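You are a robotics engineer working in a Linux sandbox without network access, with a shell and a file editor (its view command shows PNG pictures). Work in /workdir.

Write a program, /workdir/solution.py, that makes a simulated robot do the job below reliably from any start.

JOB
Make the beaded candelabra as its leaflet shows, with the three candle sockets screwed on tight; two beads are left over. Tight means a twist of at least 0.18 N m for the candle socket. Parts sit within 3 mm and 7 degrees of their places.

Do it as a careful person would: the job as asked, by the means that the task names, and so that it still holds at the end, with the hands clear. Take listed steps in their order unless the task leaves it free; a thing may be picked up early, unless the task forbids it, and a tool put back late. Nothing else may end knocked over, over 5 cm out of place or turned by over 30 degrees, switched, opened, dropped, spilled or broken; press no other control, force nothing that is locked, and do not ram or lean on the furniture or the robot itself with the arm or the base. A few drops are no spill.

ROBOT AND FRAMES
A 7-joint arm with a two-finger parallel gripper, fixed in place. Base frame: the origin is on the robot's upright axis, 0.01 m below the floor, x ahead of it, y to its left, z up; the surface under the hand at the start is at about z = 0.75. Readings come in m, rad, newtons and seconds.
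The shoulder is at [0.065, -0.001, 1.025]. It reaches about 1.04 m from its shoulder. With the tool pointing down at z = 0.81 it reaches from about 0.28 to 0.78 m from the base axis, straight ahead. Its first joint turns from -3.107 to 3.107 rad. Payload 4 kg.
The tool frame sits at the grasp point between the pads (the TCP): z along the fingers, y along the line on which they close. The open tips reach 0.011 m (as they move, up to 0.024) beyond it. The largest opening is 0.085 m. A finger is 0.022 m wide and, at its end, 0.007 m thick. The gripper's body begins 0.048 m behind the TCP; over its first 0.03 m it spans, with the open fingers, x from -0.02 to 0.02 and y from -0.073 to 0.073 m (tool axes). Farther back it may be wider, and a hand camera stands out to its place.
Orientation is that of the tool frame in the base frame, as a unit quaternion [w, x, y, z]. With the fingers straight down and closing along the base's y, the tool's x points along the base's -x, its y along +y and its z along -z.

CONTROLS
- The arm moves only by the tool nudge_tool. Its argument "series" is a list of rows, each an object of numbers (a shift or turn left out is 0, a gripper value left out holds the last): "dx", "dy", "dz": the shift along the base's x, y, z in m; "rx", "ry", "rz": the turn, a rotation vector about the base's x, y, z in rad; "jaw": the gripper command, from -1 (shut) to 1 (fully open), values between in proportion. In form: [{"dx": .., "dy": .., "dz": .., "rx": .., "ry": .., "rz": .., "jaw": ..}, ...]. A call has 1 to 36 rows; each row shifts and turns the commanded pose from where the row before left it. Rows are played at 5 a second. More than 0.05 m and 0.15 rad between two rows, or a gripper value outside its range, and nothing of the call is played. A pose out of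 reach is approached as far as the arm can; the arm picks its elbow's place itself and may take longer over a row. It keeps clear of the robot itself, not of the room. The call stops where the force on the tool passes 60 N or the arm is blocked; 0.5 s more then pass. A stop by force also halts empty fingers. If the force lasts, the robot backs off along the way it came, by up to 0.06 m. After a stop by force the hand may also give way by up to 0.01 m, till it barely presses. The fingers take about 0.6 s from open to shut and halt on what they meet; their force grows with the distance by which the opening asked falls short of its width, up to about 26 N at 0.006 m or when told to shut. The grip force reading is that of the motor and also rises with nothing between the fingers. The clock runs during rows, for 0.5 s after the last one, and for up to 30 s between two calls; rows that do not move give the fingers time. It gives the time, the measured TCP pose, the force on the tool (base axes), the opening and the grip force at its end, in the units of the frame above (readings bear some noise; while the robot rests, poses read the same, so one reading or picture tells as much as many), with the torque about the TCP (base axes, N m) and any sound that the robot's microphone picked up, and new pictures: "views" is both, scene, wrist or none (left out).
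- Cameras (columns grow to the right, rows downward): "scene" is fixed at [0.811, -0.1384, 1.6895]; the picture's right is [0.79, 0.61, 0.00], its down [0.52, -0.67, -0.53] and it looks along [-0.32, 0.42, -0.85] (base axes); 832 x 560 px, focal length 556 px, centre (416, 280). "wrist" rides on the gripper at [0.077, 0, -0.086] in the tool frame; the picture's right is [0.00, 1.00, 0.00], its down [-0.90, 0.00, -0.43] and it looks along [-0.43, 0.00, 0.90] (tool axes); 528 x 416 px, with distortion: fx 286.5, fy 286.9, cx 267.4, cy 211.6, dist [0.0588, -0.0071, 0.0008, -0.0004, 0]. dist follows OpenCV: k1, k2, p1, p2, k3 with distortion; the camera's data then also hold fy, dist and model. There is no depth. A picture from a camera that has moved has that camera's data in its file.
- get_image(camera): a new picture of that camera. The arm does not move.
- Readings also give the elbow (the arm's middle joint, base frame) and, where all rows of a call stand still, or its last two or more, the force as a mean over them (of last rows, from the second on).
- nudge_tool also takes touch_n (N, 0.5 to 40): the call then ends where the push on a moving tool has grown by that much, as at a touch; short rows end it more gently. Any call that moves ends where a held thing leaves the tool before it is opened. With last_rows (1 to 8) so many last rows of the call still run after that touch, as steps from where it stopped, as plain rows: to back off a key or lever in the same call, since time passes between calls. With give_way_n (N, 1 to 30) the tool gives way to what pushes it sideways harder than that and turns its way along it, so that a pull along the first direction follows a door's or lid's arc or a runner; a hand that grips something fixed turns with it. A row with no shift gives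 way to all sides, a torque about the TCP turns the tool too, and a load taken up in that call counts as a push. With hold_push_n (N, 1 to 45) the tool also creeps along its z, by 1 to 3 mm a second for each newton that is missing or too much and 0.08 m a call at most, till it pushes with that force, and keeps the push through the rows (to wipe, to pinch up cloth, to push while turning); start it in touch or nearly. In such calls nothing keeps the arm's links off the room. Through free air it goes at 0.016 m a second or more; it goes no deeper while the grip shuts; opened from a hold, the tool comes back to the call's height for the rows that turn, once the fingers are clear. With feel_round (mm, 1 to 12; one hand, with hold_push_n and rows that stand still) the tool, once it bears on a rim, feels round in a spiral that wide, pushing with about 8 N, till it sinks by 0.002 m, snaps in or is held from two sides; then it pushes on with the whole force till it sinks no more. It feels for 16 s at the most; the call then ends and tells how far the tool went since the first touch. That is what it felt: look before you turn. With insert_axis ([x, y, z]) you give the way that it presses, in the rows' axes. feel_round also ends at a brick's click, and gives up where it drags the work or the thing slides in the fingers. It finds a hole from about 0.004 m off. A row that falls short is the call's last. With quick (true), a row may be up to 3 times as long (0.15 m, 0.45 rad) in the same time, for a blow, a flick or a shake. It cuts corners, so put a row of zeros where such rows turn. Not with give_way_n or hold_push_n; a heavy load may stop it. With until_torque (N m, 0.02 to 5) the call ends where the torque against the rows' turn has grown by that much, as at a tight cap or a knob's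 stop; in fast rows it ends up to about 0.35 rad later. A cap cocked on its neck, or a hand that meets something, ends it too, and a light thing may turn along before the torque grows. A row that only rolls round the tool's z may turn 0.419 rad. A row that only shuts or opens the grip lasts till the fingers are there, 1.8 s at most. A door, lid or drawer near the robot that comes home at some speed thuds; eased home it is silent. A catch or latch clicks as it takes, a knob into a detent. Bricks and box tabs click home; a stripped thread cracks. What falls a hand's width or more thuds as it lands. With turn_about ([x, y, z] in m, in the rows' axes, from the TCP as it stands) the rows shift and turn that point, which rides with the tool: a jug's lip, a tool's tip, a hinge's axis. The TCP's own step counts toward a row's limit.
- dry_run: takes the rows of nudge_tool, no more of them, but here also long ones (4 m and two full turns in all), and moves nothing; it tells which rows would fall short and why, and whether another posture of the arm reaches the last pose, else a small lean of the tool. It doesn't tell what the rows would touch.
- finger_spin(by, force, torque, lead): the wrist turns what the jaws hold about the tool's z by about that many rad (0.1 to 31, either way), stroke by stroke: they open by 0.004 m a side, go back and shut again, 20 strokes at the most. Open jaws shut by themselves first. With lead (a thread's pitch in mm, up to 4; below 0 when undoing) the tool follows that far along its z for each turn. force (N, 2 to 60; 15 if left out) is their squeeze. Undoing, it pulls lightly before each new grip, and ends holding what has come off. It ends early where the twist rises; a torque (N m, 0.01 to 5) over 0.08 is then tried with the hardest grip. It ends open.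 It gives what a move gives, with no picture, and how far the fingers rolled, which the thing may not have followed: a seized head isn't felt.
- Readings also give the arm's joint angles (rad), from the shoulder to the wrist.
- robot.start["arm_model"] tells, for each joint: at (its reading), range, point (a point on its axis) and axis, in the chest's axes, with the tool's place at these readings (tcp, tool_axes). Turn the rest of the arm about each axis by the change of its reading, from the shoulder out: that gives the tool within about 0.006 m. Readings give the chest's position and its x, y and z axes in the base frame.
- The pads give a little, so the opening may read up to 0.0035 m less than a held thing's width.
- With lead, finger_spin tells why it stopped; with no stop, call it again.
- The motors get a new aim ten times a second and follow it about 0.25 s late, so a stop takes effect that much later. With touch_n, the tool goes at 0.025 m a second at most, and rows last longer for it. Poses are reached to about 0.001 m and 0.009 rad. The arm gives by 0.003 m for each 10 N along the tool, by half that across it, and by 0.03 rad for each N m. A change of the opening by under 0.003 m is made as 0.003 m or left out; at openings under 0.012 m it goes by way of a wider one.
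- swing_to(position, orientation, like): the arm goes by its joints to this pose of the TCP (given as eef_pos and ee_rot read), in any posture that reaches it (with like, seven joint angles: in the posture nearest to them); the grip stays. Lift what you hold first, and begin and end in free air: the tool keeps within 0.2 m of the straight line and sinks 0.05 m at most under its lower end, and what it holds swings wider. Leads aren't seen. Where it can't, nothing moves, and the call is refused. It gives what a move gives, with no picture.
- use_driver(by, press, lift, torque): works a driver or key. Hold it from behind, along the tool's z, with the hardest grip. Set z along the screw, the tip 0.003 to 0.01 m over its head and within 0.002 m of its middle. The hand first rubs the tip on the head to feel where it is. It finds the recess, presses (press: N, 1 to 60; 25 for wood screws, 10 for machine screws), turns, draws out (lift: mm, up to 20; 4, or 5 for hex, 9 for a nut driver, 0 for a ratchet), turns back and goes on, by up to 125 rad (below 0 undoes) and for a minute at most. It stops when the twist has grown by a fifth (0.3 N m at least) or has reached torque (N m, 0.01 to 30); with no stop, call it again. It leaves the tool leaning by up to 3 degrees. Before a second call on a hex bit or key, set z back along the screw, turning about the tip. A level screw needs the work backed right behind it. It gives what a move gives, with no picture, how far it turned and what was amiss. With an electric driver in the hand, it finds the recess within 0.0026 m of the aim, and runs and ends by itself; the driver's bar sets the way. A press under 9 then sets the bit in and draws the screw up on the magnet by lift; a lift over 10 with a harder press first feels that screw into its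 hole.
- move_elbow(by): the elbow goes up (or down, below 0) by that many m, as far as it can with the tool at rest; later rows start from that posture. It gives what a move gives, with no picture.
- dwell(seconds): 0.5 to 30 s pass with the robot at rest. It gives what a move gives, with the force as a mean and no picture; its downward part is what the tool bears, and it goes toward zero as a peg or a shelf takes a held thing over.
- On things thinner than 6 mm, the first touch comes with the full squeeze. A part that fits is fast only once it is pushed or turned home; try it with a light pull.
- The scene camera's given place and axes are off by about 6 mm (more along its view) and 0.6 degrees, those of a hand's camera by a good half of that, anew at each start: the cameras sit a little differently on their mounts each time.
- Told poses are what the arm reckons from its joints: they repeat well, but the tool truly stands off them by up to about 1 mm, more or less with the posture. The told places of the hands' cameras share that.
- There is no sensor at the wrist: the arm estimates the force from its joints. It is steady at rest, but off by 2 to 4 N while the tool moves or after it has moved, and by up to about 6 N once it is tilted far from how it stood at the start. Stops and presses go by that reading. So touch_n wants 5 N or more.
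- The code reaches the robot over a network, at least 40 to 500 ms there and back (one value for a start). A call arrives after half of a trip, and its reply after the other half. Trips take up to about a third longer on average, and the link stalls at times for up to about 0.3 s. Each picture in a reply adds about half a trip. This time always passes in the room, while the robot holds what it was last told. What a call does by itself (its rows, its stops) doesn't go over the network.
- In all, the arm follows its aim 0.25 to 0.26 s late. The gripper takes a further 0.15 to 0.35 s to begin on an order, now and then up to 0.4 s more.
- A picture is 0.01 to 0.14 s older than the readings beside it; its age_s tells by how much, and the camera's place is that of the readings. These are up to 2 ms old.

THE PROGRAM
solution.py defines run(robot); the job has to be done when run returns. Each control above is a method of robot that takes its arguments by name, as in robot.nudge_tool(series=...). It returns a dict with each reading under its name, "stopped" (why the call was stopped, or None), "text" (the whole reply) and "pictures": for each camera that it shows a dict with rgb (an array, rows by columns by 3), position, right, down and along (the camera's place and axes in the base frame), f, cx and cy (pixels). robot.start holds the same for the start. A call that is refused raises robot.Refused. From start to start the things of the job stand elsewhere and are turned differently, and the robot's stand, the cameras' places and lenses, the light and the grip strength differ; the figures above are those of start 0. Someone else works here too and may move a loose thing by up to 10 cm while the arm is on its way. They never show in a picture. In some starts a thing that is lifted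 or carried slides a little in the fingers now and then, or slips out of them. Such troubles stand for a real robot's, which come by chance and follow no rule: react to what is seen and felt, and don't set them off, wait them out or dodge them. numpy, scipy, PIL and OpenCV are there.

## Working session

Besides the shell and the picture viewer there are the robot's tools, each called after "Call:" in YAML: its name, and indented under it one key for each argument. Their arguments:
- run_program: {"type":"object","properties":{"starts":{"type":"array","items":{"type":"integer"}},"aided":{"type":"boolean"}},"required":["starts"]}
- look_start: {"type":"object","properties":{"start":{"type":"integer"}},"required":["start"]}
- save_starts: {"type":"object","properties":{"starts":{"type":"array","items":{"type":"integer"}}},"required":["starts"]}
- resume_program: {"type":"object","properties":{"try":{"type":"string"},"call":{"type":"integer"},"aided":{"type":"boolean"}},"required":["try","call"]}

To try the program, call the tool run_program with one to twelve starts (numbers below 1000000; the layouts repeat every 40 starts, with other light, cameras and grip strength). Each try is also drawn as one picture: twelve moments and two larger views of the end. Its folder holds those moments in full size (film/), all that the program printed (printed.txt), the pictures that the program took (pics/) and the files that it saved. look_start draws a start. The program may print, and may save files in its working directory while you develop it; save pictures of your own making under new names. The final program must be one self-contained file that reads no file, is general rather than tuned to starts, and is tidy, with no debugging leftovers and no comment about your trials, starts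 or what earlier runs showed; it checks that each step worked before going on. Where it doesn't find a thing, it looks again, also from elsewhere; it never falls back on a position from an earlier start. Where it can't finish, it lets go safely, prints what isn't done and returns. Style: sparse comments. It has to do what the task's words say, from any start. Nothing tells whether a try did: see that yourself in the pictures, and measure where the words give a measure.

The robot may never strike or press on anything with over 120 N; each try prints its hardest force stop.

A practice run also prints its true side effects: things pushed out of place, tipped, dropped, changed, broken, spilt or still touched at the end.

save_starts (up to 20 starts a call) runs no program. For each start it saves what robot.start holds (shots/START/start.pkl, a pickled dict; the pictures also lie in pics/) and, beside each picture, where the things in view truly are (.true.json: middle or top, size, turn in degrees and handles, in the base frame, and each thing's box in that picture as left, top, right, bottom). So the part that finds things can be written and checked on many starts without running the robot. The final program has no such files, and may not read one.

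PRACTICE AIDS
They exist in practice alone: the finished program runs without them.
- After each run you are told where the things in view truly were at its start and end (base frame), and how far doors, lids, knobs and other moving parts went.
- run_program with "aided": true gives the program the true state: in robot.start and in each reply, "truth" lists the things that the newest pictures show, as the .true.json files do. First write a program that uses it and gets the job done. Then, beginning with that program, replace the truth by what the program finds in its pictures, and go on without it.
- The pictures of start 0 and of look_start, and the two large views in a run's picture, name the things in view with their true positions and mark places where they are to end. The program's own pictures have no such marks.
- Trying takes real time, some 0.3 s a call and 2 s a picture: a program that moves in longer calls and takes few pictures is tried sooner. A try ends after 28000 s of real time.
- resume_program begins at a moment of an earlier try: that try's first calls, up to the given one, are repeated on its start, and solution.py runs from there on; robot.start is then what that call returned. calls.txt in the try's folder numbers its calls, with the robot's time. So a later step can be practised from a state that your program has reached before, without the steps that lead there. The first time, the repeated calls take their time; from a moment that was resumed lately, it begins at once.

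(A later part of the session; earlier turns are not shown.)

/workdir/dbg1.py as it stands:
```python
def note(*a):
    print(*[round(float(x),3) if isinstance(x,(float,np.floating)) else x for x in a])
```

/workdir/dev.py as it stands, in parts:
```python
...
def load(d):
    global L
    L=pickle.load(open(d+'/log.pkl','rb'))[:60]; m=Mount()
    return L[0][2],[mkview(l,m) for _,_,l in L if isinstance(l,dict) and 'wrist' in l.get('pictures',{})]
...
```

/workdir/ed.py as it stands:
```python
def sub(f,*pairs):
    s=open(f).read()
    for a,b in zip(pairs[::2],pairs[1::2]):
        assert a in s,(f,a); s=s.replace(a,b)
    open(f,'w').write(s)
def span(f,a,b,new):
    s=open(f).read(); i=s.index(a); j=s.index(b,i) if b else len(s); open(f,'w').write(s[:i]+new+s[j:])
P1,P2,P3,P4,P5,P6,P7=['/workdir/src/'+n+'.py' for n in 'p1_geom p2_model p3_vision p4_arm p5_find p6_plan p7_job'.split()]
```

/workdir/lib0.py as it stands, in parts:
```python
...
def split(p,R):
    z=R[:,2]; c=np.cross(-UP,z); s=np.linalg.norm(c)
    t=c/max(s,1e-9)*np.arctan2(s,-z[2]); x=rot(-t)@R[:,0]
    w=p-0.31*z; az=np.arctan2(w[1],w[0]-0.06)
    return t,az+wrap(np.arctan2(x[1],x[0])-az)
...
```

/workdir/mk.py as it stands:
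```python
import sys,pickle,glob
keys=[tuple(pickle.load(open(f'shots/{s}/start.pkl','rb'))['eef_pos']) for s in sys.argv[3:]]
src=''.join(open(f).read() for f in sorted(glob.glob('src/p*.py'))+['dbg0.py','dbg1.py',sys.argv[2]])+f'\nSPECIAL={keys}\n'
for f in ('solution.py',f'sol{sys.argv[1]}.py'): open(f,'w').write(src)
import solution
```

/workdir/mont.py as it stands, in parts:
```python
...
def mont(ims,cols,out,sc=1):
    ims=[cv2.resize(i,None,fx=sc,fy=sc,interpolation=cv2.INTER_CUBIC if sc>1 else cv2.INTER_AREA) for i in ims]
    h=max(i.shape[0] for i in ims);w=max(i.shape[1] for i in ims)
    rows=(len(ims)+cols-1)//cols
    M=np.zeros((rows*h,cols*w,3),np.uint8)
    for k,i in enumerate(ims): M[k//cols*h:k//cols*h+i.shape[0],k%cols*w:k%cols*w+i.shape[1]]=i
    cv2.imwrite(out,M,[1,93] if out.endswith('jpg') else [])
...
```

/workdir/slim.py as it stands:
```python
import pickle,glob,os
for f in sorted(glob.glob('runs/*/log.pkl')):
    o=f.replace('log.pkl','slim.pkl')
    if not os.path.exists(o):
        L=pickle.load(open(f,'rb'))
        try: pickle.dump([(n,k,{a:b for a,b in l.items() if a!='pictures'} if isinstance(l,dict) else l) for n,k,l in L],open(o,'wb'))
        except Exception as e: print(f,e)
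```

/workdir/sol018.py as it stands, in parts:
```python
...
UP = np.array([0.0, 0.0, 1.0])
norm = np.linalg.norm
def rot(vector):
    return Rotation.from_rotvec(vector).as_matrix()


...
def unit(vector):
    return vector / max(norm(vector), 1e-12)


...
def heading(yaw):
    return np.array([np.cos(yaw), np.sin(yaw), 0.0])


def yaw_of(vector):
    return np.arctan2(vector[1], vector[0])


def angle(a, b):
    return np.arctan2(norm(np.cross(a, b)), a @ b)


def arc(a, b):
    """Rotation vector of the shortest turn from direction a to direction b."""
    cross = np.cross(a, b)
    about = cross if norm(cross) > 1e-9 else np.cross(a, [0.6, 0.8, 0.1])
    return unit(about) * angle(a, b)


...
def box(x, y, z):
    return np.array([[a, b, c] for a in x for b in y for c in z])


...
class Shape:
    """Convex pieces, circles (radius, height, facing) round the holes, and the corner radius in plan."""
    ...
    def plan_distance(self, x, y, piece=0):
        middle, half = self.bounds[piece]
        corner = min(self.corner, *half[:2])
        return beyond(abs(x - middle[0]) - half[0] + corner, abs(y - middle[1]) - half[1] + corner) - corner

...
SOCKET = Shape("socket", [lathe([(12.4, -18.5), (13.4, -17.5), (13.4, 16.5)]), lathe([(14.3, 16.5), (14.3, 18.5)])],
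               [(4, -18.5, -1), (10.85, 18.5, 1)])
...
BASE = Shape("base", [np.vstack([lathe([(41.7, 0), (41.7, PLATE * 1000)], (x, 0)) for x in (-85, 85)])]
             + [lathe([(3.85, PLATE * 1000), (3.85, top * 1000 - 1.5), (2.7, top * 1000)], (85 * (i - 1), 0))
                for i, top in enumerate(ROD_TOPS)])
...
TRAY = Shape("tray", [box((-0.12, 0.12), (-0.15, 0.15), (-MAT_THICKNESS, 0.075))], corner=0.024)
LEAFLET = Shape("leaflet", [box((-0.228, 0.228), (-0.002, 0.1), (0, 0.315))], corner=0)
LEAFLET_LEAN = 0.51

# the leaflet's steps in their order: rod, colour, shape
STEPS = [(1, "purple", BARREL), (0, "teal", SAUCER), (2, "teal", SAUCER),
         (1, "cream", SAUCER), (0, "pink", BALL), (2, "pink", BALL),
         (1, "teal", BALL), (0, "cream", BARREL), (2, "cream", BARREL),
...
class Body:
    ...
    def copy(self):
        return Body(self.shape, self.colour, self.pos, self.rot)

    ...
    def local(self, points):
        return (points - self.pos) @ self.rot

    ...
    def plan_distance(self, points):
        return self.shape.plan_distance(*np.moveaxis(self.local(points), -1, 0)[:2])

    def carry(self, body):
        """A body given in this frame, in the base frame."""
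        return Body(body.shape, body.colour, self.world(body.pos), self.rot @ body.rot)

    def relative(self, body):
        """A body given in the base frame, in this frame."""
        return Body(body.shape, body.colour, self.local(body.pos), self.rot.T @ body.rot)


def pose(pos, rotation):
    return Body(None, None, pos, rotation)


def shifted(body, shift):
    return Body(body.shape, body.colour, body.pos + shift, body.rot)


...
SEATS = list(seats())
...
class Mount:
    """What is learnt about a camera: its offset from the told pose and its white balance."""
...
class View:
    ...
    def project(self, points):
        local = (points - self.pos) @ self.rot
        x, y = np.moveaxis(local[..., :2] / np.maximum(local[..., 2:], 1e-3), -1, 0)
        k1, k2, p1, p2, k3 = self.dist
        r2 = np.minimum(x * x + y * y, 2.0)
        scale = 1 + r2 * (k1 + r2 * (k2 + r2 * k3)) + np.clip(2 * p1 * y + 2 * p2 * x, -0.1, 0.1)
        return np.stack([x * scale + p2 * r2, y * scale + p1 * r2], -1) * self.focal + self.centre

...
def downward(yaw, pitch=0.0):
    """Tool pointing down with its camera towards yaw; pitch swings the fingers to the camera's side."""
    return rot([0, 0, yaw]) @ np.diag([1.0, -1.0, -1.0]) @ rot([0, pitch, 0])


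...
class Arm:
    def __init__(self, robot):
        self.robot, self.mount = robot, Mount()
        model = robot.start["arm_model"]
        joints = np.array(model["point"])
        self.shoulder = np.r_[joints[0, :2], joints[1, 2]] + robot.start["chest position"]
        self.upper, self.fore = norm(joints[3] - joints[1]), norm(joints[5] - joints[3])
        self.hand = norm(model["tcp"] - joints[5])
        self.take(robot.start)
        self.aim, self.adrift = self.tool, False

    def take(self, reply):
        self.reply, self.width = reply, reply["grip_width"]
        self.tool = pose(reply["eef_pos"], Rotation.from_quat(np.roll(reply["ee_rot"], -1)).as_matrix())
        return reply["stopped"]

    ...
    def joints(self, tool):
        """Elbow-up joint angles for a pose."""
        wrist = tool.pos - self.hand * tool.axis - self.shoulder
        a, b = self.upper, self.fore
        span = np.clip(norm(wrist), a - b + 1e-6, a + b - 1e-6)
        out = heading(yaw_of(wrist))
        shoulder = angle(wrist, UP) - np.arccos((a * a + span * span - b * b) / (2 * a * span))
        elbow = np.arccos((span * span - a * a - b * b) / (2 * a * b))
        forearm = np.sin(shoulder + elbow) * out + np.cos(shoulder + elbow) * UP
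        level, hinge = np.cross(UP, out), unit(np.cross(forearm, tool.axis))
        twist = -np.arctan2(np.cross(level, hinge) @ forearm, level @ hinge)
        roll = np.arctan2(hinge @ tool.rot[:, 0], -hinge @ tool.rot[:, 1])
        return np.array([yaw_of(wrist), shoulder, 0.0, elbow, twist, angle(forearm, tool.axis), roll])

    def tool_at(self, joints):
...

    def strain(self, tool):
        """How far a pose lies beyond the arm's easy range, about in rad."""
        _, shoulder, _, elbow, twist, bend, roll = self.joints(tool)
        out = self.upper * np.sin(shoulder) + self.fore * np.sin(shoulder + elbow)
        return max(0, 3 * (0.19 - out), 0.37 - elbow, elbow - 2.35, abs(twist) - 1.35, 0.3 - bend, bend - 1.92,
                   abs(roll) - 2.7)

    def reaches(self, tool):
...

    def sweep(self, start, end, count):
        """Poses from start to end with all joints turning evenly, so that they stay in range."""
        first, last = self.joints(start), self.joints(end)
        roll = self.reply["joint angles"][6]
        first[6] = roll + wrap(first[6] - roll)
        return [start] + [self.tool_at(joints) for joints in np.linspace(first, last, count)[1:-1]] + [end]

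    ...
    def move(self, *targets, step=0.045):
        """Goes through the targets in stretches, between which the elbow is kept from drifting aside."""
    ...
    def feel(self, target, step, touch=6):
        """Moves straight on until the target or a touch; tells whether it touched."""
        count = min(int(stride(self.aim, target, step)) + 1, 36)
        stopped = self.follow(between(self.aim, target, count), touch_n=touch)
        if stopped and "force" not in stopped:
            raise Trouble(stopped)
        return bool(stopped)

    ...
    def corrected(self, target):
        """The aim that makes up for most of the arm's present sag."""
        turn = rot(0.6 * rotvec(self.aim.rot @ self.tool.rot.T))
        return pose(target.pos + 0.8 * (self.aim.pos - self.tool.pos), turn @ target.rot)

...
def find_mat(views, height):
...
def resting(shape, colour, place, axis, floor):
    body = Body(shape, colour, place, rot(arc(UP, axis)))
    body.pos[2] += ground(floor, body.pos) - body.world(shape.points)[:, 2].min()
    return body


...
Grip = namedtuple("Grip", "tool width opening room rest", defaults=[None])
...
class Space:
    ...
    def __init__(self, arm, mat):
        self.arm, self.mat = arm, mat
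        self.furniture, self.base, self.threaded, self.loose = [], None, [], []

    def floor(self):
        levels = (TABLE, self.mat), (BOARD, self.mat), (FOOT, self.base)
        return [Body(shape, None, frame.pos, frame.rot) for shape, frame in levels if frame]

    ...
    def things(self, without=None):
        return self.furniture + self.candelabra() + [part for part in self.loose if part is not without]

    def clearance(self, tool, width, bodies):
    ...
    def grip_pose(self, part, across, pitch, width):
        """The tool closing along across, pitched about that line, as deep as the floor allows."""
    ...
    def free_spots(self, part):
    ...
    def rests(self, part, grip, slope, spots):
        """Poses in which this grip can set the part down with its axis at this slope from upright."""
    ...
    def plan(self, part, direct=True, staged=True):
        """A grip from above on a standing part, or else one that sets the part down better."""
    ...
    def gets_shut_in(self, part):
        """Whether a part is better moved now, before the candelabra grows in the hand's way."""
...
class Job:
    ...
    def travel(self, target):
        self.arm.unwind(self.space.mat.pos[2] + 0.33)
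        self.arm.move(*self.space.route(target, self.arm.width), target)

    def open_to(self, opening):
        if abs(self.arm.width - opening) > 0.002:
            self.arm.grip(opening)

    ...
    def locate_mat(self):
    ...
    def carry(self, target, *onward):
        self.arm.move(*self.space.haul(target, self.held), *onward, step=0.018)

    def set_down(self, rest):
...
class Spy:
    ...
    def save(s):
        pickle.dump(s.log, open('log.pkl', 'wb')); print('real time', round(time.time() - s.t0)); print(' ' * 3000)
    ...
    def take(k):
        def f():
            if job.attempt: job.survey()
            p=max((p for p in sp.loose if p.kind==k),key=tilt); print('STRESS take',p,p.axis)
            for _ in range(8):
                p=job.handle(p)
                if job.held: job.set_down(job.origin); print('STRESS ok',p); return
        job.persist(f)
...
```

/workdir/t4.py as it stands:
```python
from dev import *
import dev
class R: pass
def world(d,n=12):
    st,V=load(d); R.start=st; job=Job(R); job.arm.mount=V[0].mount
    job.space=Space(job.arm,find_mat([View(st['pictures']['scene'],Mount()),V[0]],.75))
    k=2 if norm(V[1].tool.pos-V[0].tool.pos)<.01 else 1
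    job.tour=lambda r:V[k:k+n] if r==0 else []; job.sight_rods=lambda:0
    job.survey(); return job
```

```bash
cd /workdir && export OMP_NUM_THREADS=1 OPENBLAS_NUM_THREADS=1; python slim.py | tail -0; grep -E "^(leaflet|tray|base|calib)|    gold" runs/018_start18/printed.txt | head -8 | cut -c1-150; sed -n '403,416p;466,476p' runs/018_start18/printed.txt | cut -c1-170
```

```text
leaflet 0.514 [ 0.074  0.206 -0.01 ] 0.065
tray 0.389 [ 0.544  0.206 -0.   ] [-0.  0.  0.]
base [0.84 0.84 0.84 0.84 0.84 0.84 0.84 0.84 0.84] [0.    0.045 0.001]
    gold socket 0.952 [ 0.397 -0.081  0.004] [ 0.173 -0.985  0.022] 3
    gold socket 0.928 [0.214 0.086 0.014] [ 0.528 -0.849 -0.01 ] 2
    gold drip pan 0.892 [0.375 0.123 0.005] [ 0.327 -0.358  0.874] 3
    gold socket 0.849 [-0.007  0.153  0.014] [-0.972 -0.234  0.023] 1
    gold drip pan 0.789 [ 0.182 -0.098  0.006] [-0.173 -0.144  0.974] 1
===== 0 gold socket
  #293 nudge 12  t=590.9 p=[0.6418, 0.0303, 0.9901] F=[-0.2, -0.8, 0.8] w=0.0655   real=2.1
  #294 nudge 4  t=592.3 p=[0.6425, 0.0179, 0.8377] F=[-0.3, -0.2, 0.8] w=0.0655   real=0.9
  #295 nudge 1 {'views': 'wrist'} t=593.1 p=[0.6423, 0.018, 0.8365] F=[0.1, -0.4, 0.4] w=0.0655   real=0.9
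  #296 nudge 23  t=598.4 p=[0.6496, -0.0187, 0.8369] F=[-1.3, 0.1, 0.5] w=0.0655   real=3.1
  #297 move_ 0 {'by': 0.2} t=600.0 p=[0.6489, -0.0182, 0.8371] F=[-1.5, -0.3, 0.1] w=0.0655  {'out of reach, approached as far as the arm can': 'row 1'} real=0.9
  #298 nudge 1 {'views': 'wrist'} t=600.7 p=[0.6488, -0.0182, 0.8371] F=[-1.5, -0.3, 0.1] w=0.0655   real=1.0
confirm gold socket [ 0.176 -0.058  0.305] [ 0.182 -0.983  0.01 ] [0.98, 0.89]
plan gold socket [ 0.397 -0.08   0.003] [-0.131  0.705 -0.697] 0.045 0.05 (array([ 0.32 , -0.04 ,  0.019]), 0.0)
  #299 nudge 1  t=602.4 p=[0.6488, -0.0182, 0.837] F=[-1.6, -0.3, 0.1] w=0.0444   real=1.0
  #300 nudge 4  t=605.0 p=[0.6502, -0.0415, 0.8253] F=[-0.1, -0.2, -0.1] w=0.0444 stopped in row 4: the arm was blocked (forearm on something outside);  {'the forearm lea
Trying again: stopped in row 4: the arm was blocked (forearm on something outside); the commanded pose is now the measured one
  #301 nudge 4  t=606.3 p=[0.6501, -0.0417, 0.8848] F=[-1.0, -0.3, -0.8] w=0.0444  {'hardest press of base, trunk or arm so far': '45 N', 'stops so far': 1} real=0.8
  #302 nudge 10  t=609.0 p=[0.5652, 0.2133, 0.9684] F=[-0.9, -1.2, 0.2] w=0.0444  {'hardest press of base, trunk or arm so far': '45 N', 'stops so far': 1} real=1.6
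  #345 nudge 1 {'views': 'wrist'} t=691.0 p=[0.6426, 0.0177, 0.8353] F=[0.3, -1.5, 0.6] w=0.0853  {'hardest press of base, trunk or arm so far': '45 N', 'stops so far': 1
  #346 nudge 23  t=696.3 p=[0.6491, -0.0186, 0.835] F=[1.1, -0.7, 0.4] w=0.0853  {'hardest press of base, trunk or arm so far': '45 N', 'stops so far': 1} real=3.0
  #347 move_ 0 {'by': 0.2} t=697.8 p=[0.649, -0.0187, 0.8357] F=[1.0, -0.9, 0.0] w=0.0853  {'out of reach, approached as far as the arm can': 'row 1', 'hardest press of b
  #348 nudge 1 {'views': 'wrist'} t=698.6 p=[0.6489, -0.0187, 0.8355] F=[1.0, -0.9, 0.0] w=0.0853  {'hardest press of base, trunk or arm so far': '45 N', 'stops so far': 
confirm gold socket [ 0.128 -0.077  0.076] [ 0.18  -0.984  0.013] [0.98, 0.91]
plan gold socket [ 0.397 -0.08   0.004] [-0.129  0.706 -0.697] 0.045 0.05 (array([ 0.32 , -0.04 ,  0.019]), 0.0)
  #349 nudge 1  t=700.5 p=[0.6489, -0.0187, 0.8355] F=[1.0, -0.8, 0.0] w=0.0452  {'hardest press of base, trunk or arm so far': '45 N', 'stops so far': 1} real=1.1
  #350 nudge 4  t=701.9 p=[0.6582, -0.0504, 0.8247] F=[-0.2, -1.7, -1.0] w=0.0452  {'the forearm leant on something, up to 57 N': '', 'hardest press of base, trunk or arm
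  #351 nudge 1  t=703.4 p=[0.6511, -0.0414, 0.8242] F=[0.0, -1.7, 0.5] w=0.0452 stopped in row 1: the arm was blocked (forearm on something outside);  {'the forearm leant
Trying again: stopped in row 1: the arm was blocked (forearm on something outside); the commanded pose is now the measured one
  #352 nudge 4  t=704.9 p=[0.6513, -0.0414, 0.8845] F=[0.3, -0.8, -0.6] w=0.0452  {'hardest press of base, trunk or arm so far': '60 N', 'stops so far': 2} real=1.0Exception ignored on flushing sys.stdout:
BrokenPipeError: [Errno 32] Broken pipe
```

View /workdir/runs/018_start18/film.png

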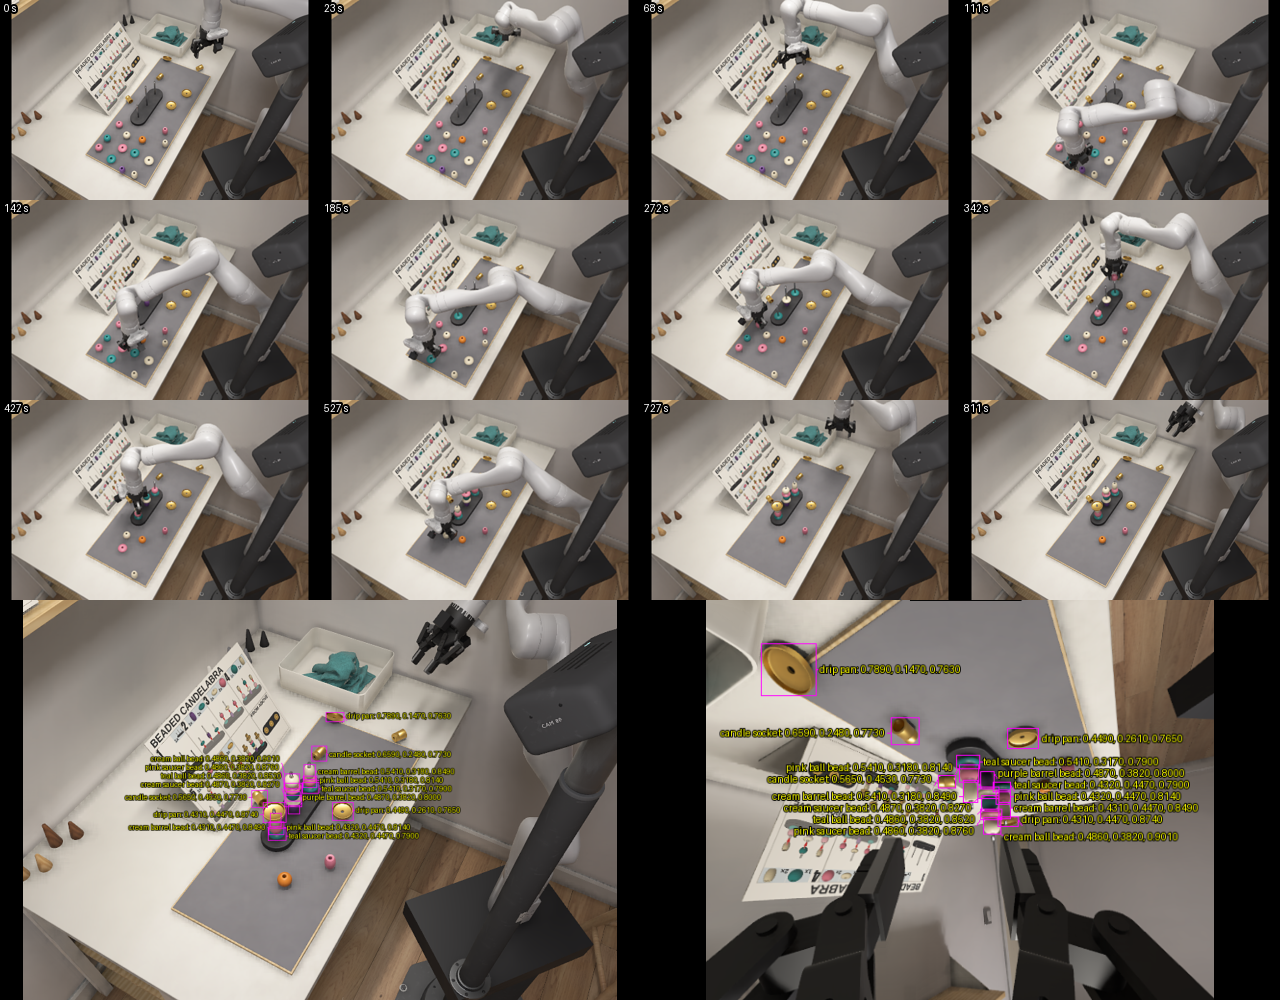

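```bash
cd /workdir && export OMP_NUM_THREADS=1 OPENBLAS_NUM_THREADS=1; python slim.py >/dev/null; cat mont.py; python - <<'E'
import json,glob
J=json.load(open(glob.glob('/workdir/shots/18/pics/*scene.true.json')[0]))
for t in J['things']:
    if not any(k in t['name'] for k in ('bead','pan','socket')): print(t)
print([k for k in J])
E
cat > t26.py <<'E'
from t4 import *
import dev; dev.note=lambda *a:0
for d in sorted(glob.glob(sys.argv[1])):
    L=pickle.load(open(d+'/slim.pkl','rb')); R.start=L[0][2]; arm=Arm(R)
    s=int(d.split('start')[1])%40; st=pickle.load(open(f'shots/{s}/start.pkl','rb'))
    mat=find_mat([View(st['pictures']['scene'],Mount())],.75)
    if mat is None: print(d,'no mat'); continue
    W=[];bad=[]
    for i,(n,k,l) in enumerate(L[3:],3):
        if isinstance(l,dict):
            arm.take(l); w=mat.local(arm.tool.pos-arm.hand*arm.tool.axis); W.append(w)
            if 'leant' in l['text'] or 'blocked' in l['text']: bad.append((i,w.round(3),np.round(l['joint angles'],2),[k for k in l if 'leant' in k]))
    W=np.array(W); print(d[5:],W.min(0).round(2),W.max(0).round(2))
    if '018' in d:
        for b in bad: print('   ',*b)
print(arm.hand,arm.upper,arm.fore)
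E
python t26.py 'runs/01[458]*'
```

```text
import cv2,sys,numpy as np
def mont(ims,cols,out,sc=1):
    ims=[cv2.resize(i,None,fx=sc,fy=sc,interpolation=cv2.INTER_CUBIC if sc>1 else cv2.INTER_AREA) for i in ims]
    h=max(i.shape[0] for i in ims);w=max(i.shape[1] for i in ims)
    rows=(len(ims)+cols-1)//cols
    M=np.zeros((rows*h,cols*w,3),np.uint8)
    for k,i in enumerate(ims): M[k//cols*h:k//cols*h+i.shape[0],k%cols*w:k%cols*w+i.shape[1]]=i
    cv2.imwrite(out,M,[1,93] if out.endswith('jpg') else [])
if __name__=='__main__':
    mont([cv2.imread(f) for f in sys.argv[3:]],int(sys.argv[1]),'v/a.jpg',float(sys.argv[2]))
['time_s', 'things']
014_start0 [-0.42 -0.29  0.23] [0.42 0.16 0.6 ]
014_start1 [-0.41 -0.2   0.25] [0.57 0.18 0.6 ]
014_start10 [-0.6  -0.3   0.21] [0.42 0.16 0.59]
014_start14 [-0.43 -0.21  0.24] [0.5  0.16 0.6 ]
014_start26 [-0.42 -0.27  0.23] [0.5  0.24 0.67]
014_start30 [-0.43 -0.26  0.22] [0.43 0.17 0.6 ]
014_start31 [-0.42 -0.38  0.24] [0.48 0.19 0.67]
014_start34 [-0.43 -0.23  0.21] [0.45 0.2  0.67]
014_start5 [-0.41 -0.29  0.22] [0.45 0.17 0.59]
014_start9 [-0.42 -0.25  0.22] [0.45 0.18 0.59]
015_start12 [-0.43 -0.21  0.22] [0.52 0.15 0.59]
015_start13 [-0.44 -0.41  0.23] [0.45 0.15 0.67]
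015_start2 [-0.43 -0.2   0.22] [0.5  0.12 0.6 ]
015_start23 [-0.42 -0.24  0.22] [0.5  0.23 0.6 ]
015_start25 [-0.44 -0.29  0.21] [0.45 0.16 0.59]
015_start3 [-0.42 -0.21  0.22] [0.51 0.11 0.59]
015_start32 [-0.42 -0.33  0.2 ] [0.5  0.23 0.59]
015_start37 [-0.42 -0.24  0.21] [0.51 0.19 0.64]
015_start4 [-0.42 -0.28  0.22] [0.54 0.18 0.6 ]
015_start6 [-0.45 -0.32  0.23] [0.48 0.14 0.67]
015_start7 [-0.5  -0.27  0.23] [0.51 0.15 0.6 ]
015_start8 [-0.42 -0.2   0.22] [0.49 0.17 0.59]
018_start11 [-0.43 -0.31  0.22] [0.43 0.12 0.61]
018_start15 [-0.42 -0.29  0.21] [0.43 0.21 0.67]
018_start17 [-0.43 -0.21  0.22] [0.5  0.14 0.59]
018_start18 [-0.42 -0.22  0.29] [0.63 0.12 0.67]
    300 [ 0.614 -0.216  0.292] [-0.39  1.22 -0.    0.77 -0.64  1.64 -0.87] ['the forearm leant on something, up to 49 N']
    350 [ 0.625 -0.217  0.291] [-0.4   1.26 -0.01  0.68 -0.64  1.68 -0.89] ['the forearm leant on something, up to 57 N']
    351 [ 0.614 -0.217  0.29 ] [-0.4   1.22 -0.01  0.77 -0.64  1.63 -0.86] ['the forearm leant on something, up to 61 N']
    402 [ 0.625 -0.22   0.289] [-0.4   1.25  0.01  0.7  -0.63  1.66 -0.89] ['the forearm leant on something, up to 30 N']
    403 [ 0.625 -0.221  0.295] [-0.4   1.24  0.01  0.71 -0.64  1.67 -0.9 ] ['the forearm leant on something, up to 28 N']
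    404 [ 0.624 -0.22   0.333] [-0.4   1.19  0.01  0.7  -0.64  1.72 -0.94] ['the forearm leant on something, up to 17 N']
    405 [ 0.623 -0.221  0.381] [-0.4   1.14  0.    0.65 -0.64  1.79 -1.  ] ['the forearm leant on something, up to 16 N']
    406 [ 0.622 -0.219  0.388] [-0.4   1.14  0.    0.64 -0.64  1.82 -1.02] ['the forearm leant on something, up to 37 N']
    407 [ 0.622 -0.218  0.391] [-0.4   1.14 -0.    0.63 -0.65  1.84 -1.03] ['the forearm leant on something, up to 54 N']
    408 [ 0.611 -0.217  0.391] [-0.39  1.1  -0.01  0.72 -0.65  1.82 -1.03] ['the forearm leant on something, up to 67 N']
018_start19 [-0.42 -0.23  0.25] [0.58 0.18 0.67]
018_start20 [-0.43 -0.25  0.21] [0.39 0.17 0.67]
018_start21 [-0.57 -0.3   0.23] [0.51 0.21 0.6 ]
018_start22 [-0.42 -0.21  0.23] [0.57 0.26 0.67]
018_start24 [-0.58 -0.23  0.22] [0.52 0.16 0.59]
018_start27 [-0.43 -0.25  0.22] [0.46 0.16 0.67]
018_start28 [-0.42 -0.26  0.23] [0.5  0.22 0.67]
018_start33 [-0.41 -0.31  0.22] [0.51 0.16 0.64]
0.30950003231017603 0.420768344816955 0.31446114227357247
```

```bash
cd /workdir && export OMP_NUM_THREADS=1 OPENBLAS_NUM_THREADS=1; grep -h -m1 "^tray" runs/01[3458]*/printed.txt | sed 's/\[ */[/g' | awk '{print $3,$4}' | sort | uniq -c | tr '\n' ' '; cat > t27.py <<'E'
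from t4 import *
import dev; dev.note=lambda *a:0
ims=[]
for s in (18,19,15,22,0,5,31,26,34):
    st=pickle.load(open(f'shots/{s}/start.pkl','rb')); v=View(st['pictures']['scene'],Mount()); mat=find_mat([v],.75)
    im=v.rgb[...,::-1].copy()
    for a,b in (([.69,-.25,-.01],[.69,.5,-.01]),([-.7,-.25,-.01],[-.7,.5,-.01]),([-.7,.5,-.01],[.69,.5,-.01])):
        p=v.project(mat.world([a,b])).astype(int); cv2.line(im,tuple(p[0].tolist()),tuple(p[1].tolist()),(0,0,255),2)
    ims.append(im)
mont(ims,3,'v/a.jpg',.6)
E
python t27.py
```

```text
      1 [0.544 0.204      38 [0.544 0.206 
```

View /workdir/v/a.jpg

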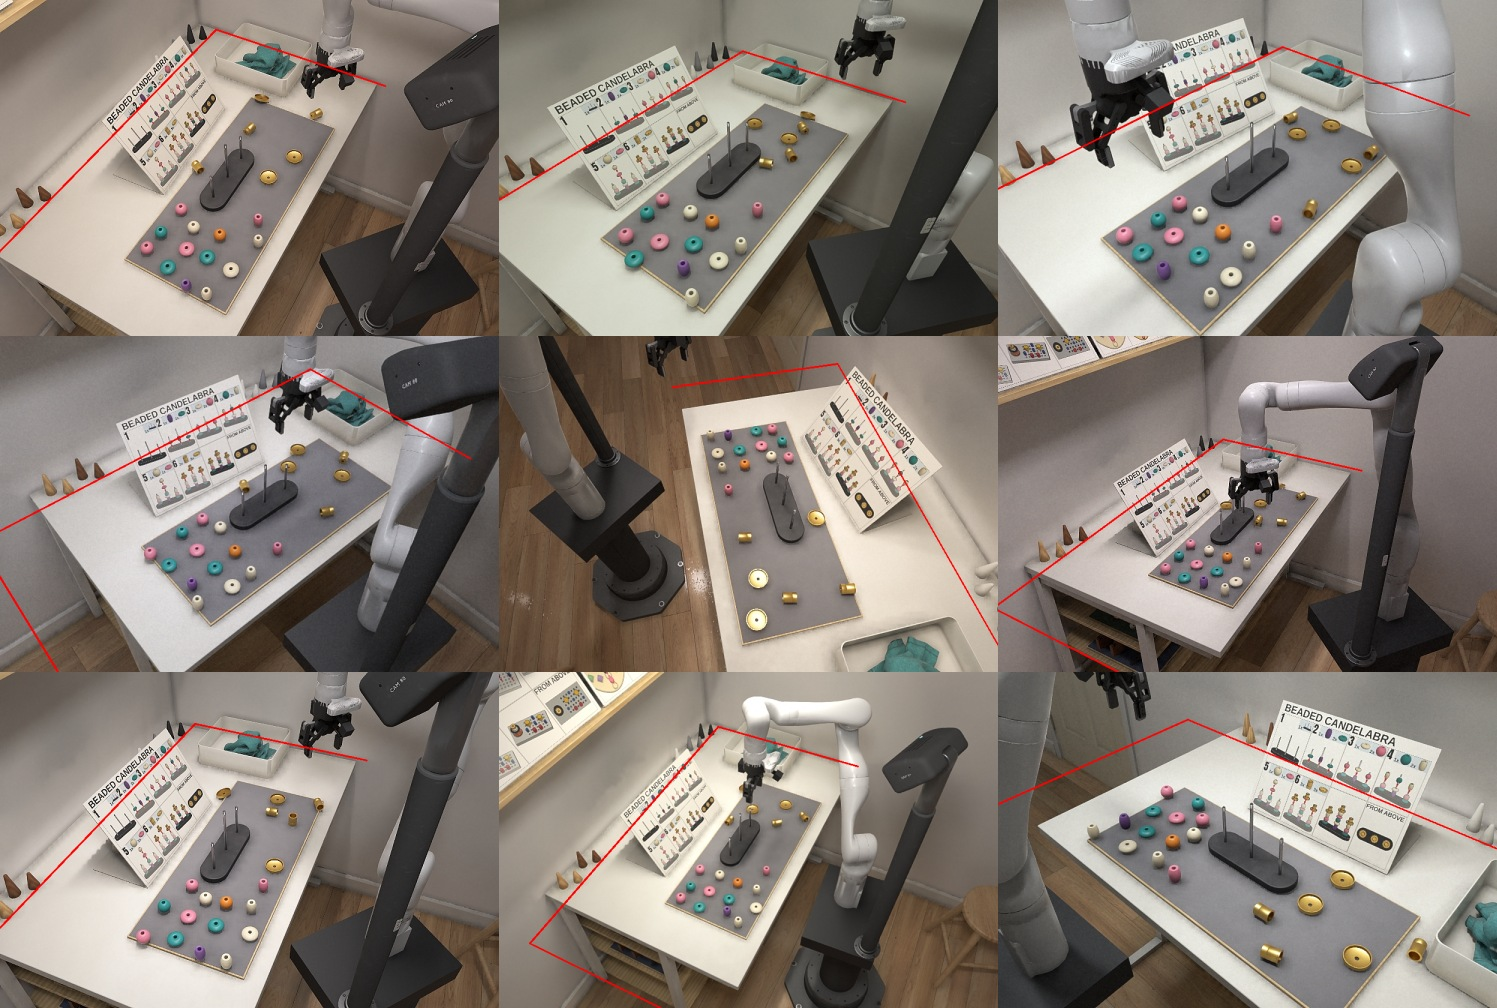

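```bash
cd /workdir && export OMP_NUM_THREADS=1 OPENBLAS_NUM_THREADS=1; python - <<'E'
from ed import *
sub(P2,'''LEAFLET_LEAN = 0.51
''','''LEAFLET_LEAN = 0.51

# round the mat, clear of the walls beyond the tray and the leaflet
WORK_AREA = Shape("work area", [box((-2, 0.57), (-2, 0.36), (0,))], corner=0)
''')
sub(P4,'self.robot, self.mount = robot, Mount()','self.robot, self.mount, self.area = robot, Mount(), None',
'''        """How far a pose lies beyond the arm's easy range, about in rad."""''','''        """How far a pose lies beyond the arm's easy range or the work area, about in rad."""''',
'''        return max(0, 3 * (0.19 - out), 0.37 - elbow, elbow - 2.35, abs(twist) - 1.35, 0.3 - bend, bend - 1.92,
                   abs(roll) - 2.7)
''','''        outside = self.area.plan_distance(tool.world([0 * UP, -self.hand * UP])).max() if self.area else 0
        return max(0, 3 * (0.19 - out), 0.37 - elbow, elbow - 2.35, abs(twist) - 1.35, 0.3 - bend, bend - 1.92,
                   abs(roll) - 2.7, 10 * outside)
''')
sub(P6,'''        self.arm, self.mat = arm, mat
''','''        self.arm, self.mat = arm, mat
        arm.area = Body(WORK_AREA, None, mat.pos, mat.rot)
''')
E
grep -E "    gold" runs/018_start19/printed.txt | head -5; grep -E "    gold" runs/018_start19/printed.txt | tail -1; cat pic.py; grep -n "^plan gold socket" runs/018_start19/printed.txt | cut -c1-170;  ls runs/018_start19/film | tail -4
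```

```text
    gold socket 0.889 [ 0.151 -0.07   0.014] [-0.995 -0.098  0.034] 3
    gold socket 0.875 [ 0.293 -0.035  0.014] [ 0.998  0.056 -0.021] 2
    gold drip pan 0.875 [ 0.383 -0.005  0.002] [ 0.275 -0.277  0.921] 3
    gold socket 0.872 [ 0.079 -0.028  0.014] [-0.474 -0.879  0.042] 1
    gold socket 0.869 [ 0.148 -0.068  0.013] [-0.995 -0.096  0.013] 3
    gold socket 0.841 [ 0.083 -0.027  0.014] [-0.472 -0.881  0.023] 1
import sys,pickle,cv2,numpy as np
L=pickle.load(open(sys.argv[1]+'/log.pkl','rb')); ims=[]
for n in eval(sys.argv[2]):
    l=L[n][2]
    if isinstance(l,dict) and 'wrist' in l.get('pictures',{}):
        im=l['pictures']['wrist']['rgb'][...,::-1].copy(); cv2.putText(im,str(n),(4,20),0,.7,(0,255,255),2); ims.append(im)
c=min(3,len(ims)); ims+=[ims[0]*0]*(-len(ims)%c)
cv2.imwrite('v/a.png',np.vstack([np.hstack(ims[i:i+c]) for i in range(0,len(ims),c)]))
461:plan gold socket [ 0.149 -0.067  0.013] [ 0.159  0.015 -0.987] 0.045 0.02 (array([ 0.18 , -0.06 ,  0.014]), 1.58)
479:plan gold socket [ 0.181 -0.059  0.013] [-0.059  0.715 -0.697] 0.045 0.024 (array([ 0.18 , -0.06 ,  0.019]), 0.01)
491:plan gold socket [ 0.18  -0.06   0.018] [ 0.  0. -1.] 0.045 0.027 None
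639:plan gold socket [ 0.295 -0.038  0.013] [-0.461 -0.024 -0.887] 0.045 0.014 (array([ 0.3  , -0.   ,  0.014]), 1.57)
658:plan gold socket [0.3   0.    0.013] [-0.381  0.608 -0.697] 0.045 0.026 (array([ 0.3  , -0.   ,  0.019]), 0.01)
671:plan gold socket [ 0.3   -0.     0.018] [ 0.  0. -1.] 0.045 0.05 None
08_1173s.png
09_1464s.png
10_1711s.png
11_2090s.png
```

View /workdir/runs/018_start19/film.png

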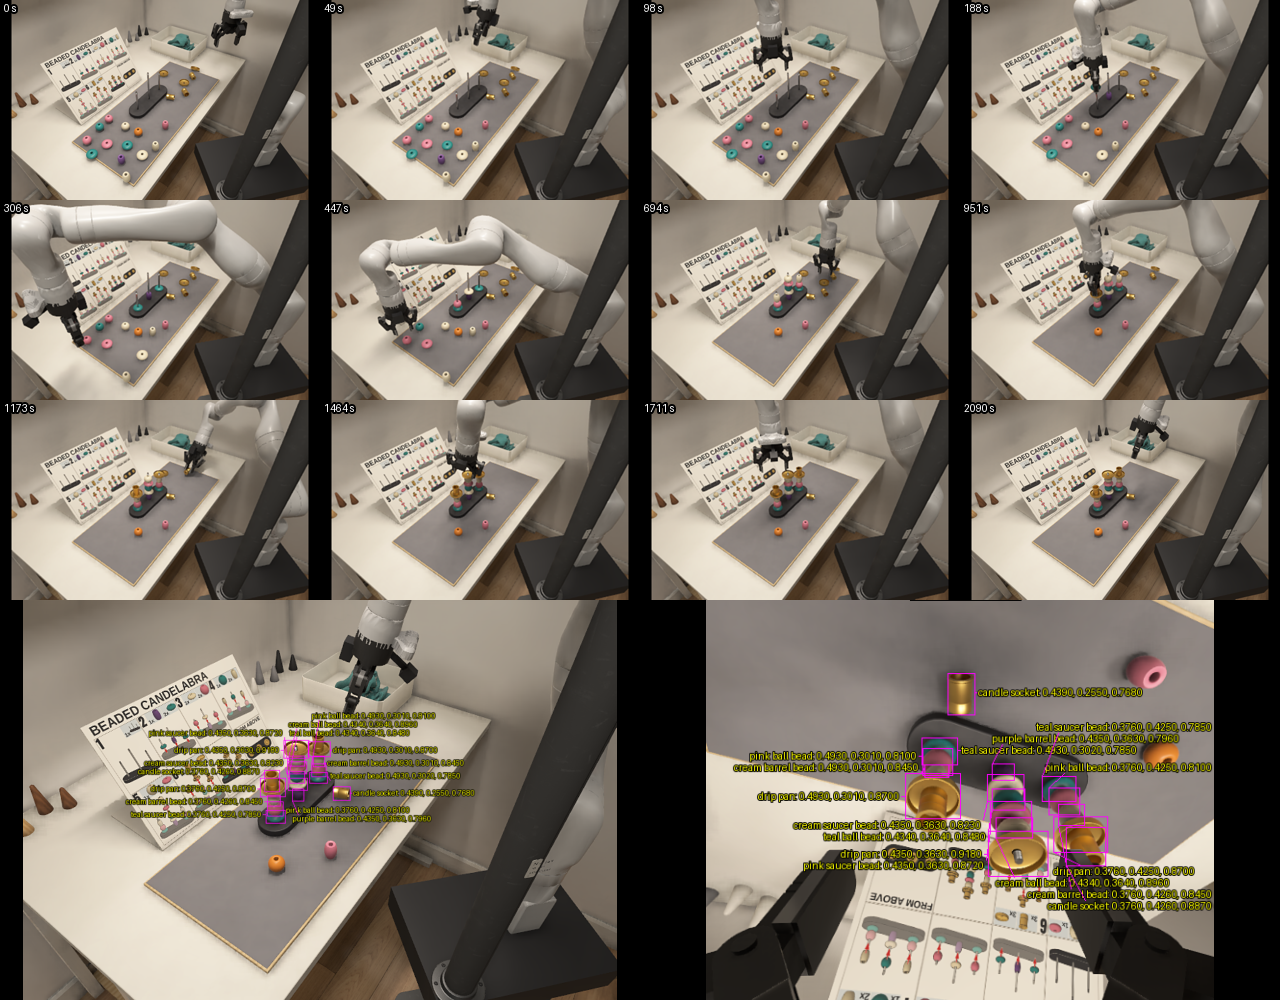

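```bash
cd /workdir && export OMP_NUM_THREADS=1 OPENBLAS_NUM_THREADS=1; cat > t28.py <<'E'
from t4 import *
import dev; dev.note=lambda *a:0
job=world(sys.argv[1]); sp=job.space; arm=job.arm
p=min((p for p in sp.loose if p.shape is SOCKET),key=lambda p:norm(p.pos-sp.base.pos)); print(sp.mat.local(p.pos),sp.mat.local(arm.shoulder))
print('now',sp.plan(p,False), sp.gets_shut_in(p))
sp.threaded=SEATS[:16]; sp.loose=[p]; print(sp.plan(p))
fr=rot(arc(UP,p.axis)); w=2*p.shape.radius
for y in np.arange(24)*np.pi/12:
    a=fr@heading(yaw_of(p.axis)+np.pi/2+y)
    if abs(a[2])>.55: continue
    o=[]
    for pitch in np.arange(-6,7)*.16:
        t=sp.grip_pose(p,a,pitch,w)
        if t is None: o.append('   none  '); continue
        c=min(sp.clearance(shifted(t,-b*t.axis),w+.009,sp.things(p)) for b in (0,.03,.06))
        J=np.array([arm.joints(shifted(t,-b*t.axis)) for b in (0,.03,.06)])
        why='b' if J[:,5].min()<.3 else 't' if abs(J[:,4]).max()>1.35 else 'r' if abs(J[:,6]).max()>2.7 else 'e' if J[:,3].max()>2.35 else '+'
        o.append(f'{c*1000:4.0f}{why}{J[0,5]:.2f}')
    print(round(a[2],2),*o)
E
python t28.py runs/018_start19 | cut -c1-200
```

```text
[ 0.0789 -0.0283  0.0136] [ 0.0051 -0.4769  0.2702]
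now Grip(tool=<dev.Body object at 0x7fe3540bbe70>, width=0.028600000000000004, opening=0.0446, room=0.01775782424113908, rest=<dev.Body object at 0x7fe347d2c280>) False
Grip(tool=<dev.Body object at 0x7fe3540bb700>, width=0.028600000000000004, opening=0.0446, room=0.01577833919299028, rest=<dev.Body object at 0x7fe3540bb9a0>)
0.0    none      none    -18+1.56  -21+1.32  -19+1.09  -16+0.85  -13+0.61   -9+0.38   -0b0.22   14t0.33   18t0.60   19t0.89   20t1.17
0.26    none      none      none      none    -19+1.01  -19+0.76  -17+0.51  -10b0.25    6b0.15    none      none      none      none  
0.5    none      none      none      none      none      none      none      none      none      none      none      none      none  
0.5    none      none      none      none      none      none      none      none      none      none      none      none      none  
0.26    none      none      none      none     16+0.58   -4+0.70  -12+0.87  -13+1.07  -19+1.28    none      none      none      none  
-0.0    none     19t0.89   18t0.60   17t0.33   14b0.22   -5+0.38   -9+0.61  -14r0.85  -18r1.09  -16r1.32  -18r1.56  -18r1.80    none  
-0.26    none      none      none      none     19b0.15   14b0.25    2r0.51  -13r0.76  -21r1.01    none      none      none      none  
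-0.5    none      none      none      none      none      none      none      none      none      none      none      none      none  
-0.5    none      none      none      none      none      none      none      none      none      none      none      none      none  
-0.26    none      none      none      none    -15+1.28  -11+1.07  -17+0.87  -16+0.70   -4+0.58    none      none      none      none  
```

```bash
cd /workdir && export OMP_NUM_THREADS=1 OPENBLAS_NUM_THREADS=1; python - <<'E'
from ed import *
sub(P4,'''        level, hinge = np.cross(UP, out), unit(np.cross(forearm, tool.axis))
''','''        level, hinge = np.cross(UP, out), unit(np.cross(forearm, tool.axis))
        bend = angle(forearm, tool.axis)
        if level @ hinge < 0:
            hinge, bend = -hinge, -bend
''','twist, angle(forearm, tool.axis), roll])','twist, bend, roll])')
span(P4,'    def strain(','    def sweep(','''    def strain(self, tool, easy=True):
        """How far a pose lies beyond the arm's range, about in rad; easy keeps the wrist bent downward."""
        _, shoulder, _, elbow, twist, bend, roll = self.joints(tool)
        out = self.upper * np.sin(shoulder) + self.fore * np.sin(shoulder + elbow)
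        outside = self.area.plan_distance(tool.world([0 * UP, -self.hand * UP])).max() if self.area else 0
        return max(0, 3 * (0.19 - out), 10 * outside, 0.37 - elbow, elbow - 2.35, abs(bend) - 1.92, abs(roll) - 2.7,
                   easy * (abs(twist) - 1.35), easy * (0.3 - bend))

    def reaches(self, tool, easy=True):
        return self.strain(tool, easy) == 0

''')
E
cat > exp7.py <<'E'
def run(r):
    robot=Spy(r); robot.cut=140; job=Job(robot); arm=job.arm; job.locate_mat(); sp=job.space
    sp.mat.pos[2]+=.05; sp.base=sp.mat.carry(Body(BASE,'dark',[0,.045,0]))
    sp.furniture=[sp.mat.carry(Body(TRAY,None,[.544,.206,0])),sp.mat.carry(Body(LEAFLET,None,[0,.17,0]))]
    def q(tag): print('Q',tag,np.round(arm.reply['joint angles'],2),arm.joints(arm.aim).round(2),round(norm(arm.aim.pos-arm.tool.pos)*1000,1))
    rng=np.random.default_rng(1); n=0
    while n<14:
        part=resting(SOCKET,'gold',sp.mat.world([rng.uniform(-.25,.25),rng.uniform(-.14,-.05),0]),heading(rng.uniform(0,6.3)),sp.floor())
        t=sp.grip_pose(part,np.cross(UP,part.axis),rng.uniform(-.85,.85),.0286)
        if t is None: continue
        way=[shifted(t,-b*t.axis) for b in (0,.03,.06)]
        if all(arm.reaches(w) for w in way) or not all(arm.reaches(w,False) for w in way) or sp.clearance(t,.045,sp.things())<.01: continue
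        g=Grip(t,.0286,.045,0); rest=next(sp.rests(part,g,np.pi/2,sp.free_spots(part)),None)
        if not rest: continue
        n+=1
        try:
            job.open_to(.045); job.travel(way[2]); q('hover'); arm.move(shifted(t,-.04*t.axis),step=.012); arm.feel(arm.corrected(t),.005,8); q('grip')
            job.held,job.grip=t.relative(part),g; job.set_down(rest); q('rest'); sp.loose=[]
            job.travel(pose(rest.pos+.1*UP,downward(yaw_of(rest.pos)))); q('home')
        except Trouble as e: print('Q trouble',e); job.held=None
    robot.save()
E
python mk.py 019 exp7.py
```

```text
(no output)
```

Call:
run_program:
  starts: [19]
  aided: true

```text
start 19: the program ran to its end; ended at 342 s after 162 calls; force stops 0; side effects: none; picture: runs/019_start19/film.png
truly, at the start (base frame, m): teal saucer bead middle [0.182, 0.629, 0.763], turned 130.0 degrees; pink ball bead middle [0.347, 0.558, 0.771], turned 73.0 degrees; cream barrel bead middle [0.054, 0.507, 0.774], turned -88.0 degrees; drip pan middle [0.645, 0.245, 0.761], turned -151.0 degrees; purple barrel bead middle [0.128, 0.519, 0.774], turned -58.0 degrees; cream saucer bead middle [0.138, 0.44, 0.763], turned -46.0 degrees; teal ball bead middle [0.308, 0.598, 0.771], turned -46.0 degrees; pink saucer bead middle [0.218, 0.571, 0.763], turned 169.0 degrees; cream ball bead middle [0.289, 0.49, 0.771], turned -95.0 degrees; drip pan middle [0.662, 0.052, 0.757], turned 148.0 degrees; teal saucer bead middle [0.195, 0.492, 0.763], turned -46.0 degrees; pink ball bead middle [0.247, 0.648, 0.771], turned -16.0 degrees; cream barrel bead middle [0.16, 0.385, 0.774], turned 16.0 degrees; drip pan middle [0.54, 0.155, 0.761], turned -99.0 degrees; candle socket middle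 [0.456, 0.175, 0.769], turned 6.0 degrees; candle socket middle [0.436, 0.257, 0.769], turned 61.0 degrees
truly, at the end (base frame, m): teal saucer bead middle [0.182, 0.629, 0.763], turned 130.0 degrees; pink ball bead middle [0.347, 0.558, 0.771], turned 73.0 degrees; cream barrel bead middle [0.054, 0.507, 0.774], turned -88.0 degrees; drip pan middle [0.645, 0.245, 0.761], turned -151.0 degrees; purple barrel bead middle [0.128, 0.519, 0.774], turned -58.0 degrees; cream saucer bead middle [0.138, 0.44, 0.763], turned -46.0 degrees; teal ball bead middle [0.308, 0.598, 0.771], turned -46.0 degrees; pink saucer bead middle [0.218, 0.571, 0.763], turned 169.0 degrees; cream ball bead middle [0.289, 0.49, 0.771], turned -95.0 degrees; drip pan middle [0.662, 0.052, 0.757], turned 148.0 degrees; teal saucer bead middle [0.195, 0.492, 0.763], turned -46.0 degrees; pink ball bead middle [0.247, 0.648, 0.771], turned -16.0 degrees; cream barrel bead middle [0.16, 0.385, 0.774], turned 16.0 degrees; drip pan middle [0.54, 0.155, 0.761], turned -99.0 degrees; candle socket middle [0.456, 0.175, 0.769], turned 6.0 degrees; candle socket middle [0.436, 0.257, 0.769], turned 61.0 degrees
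```

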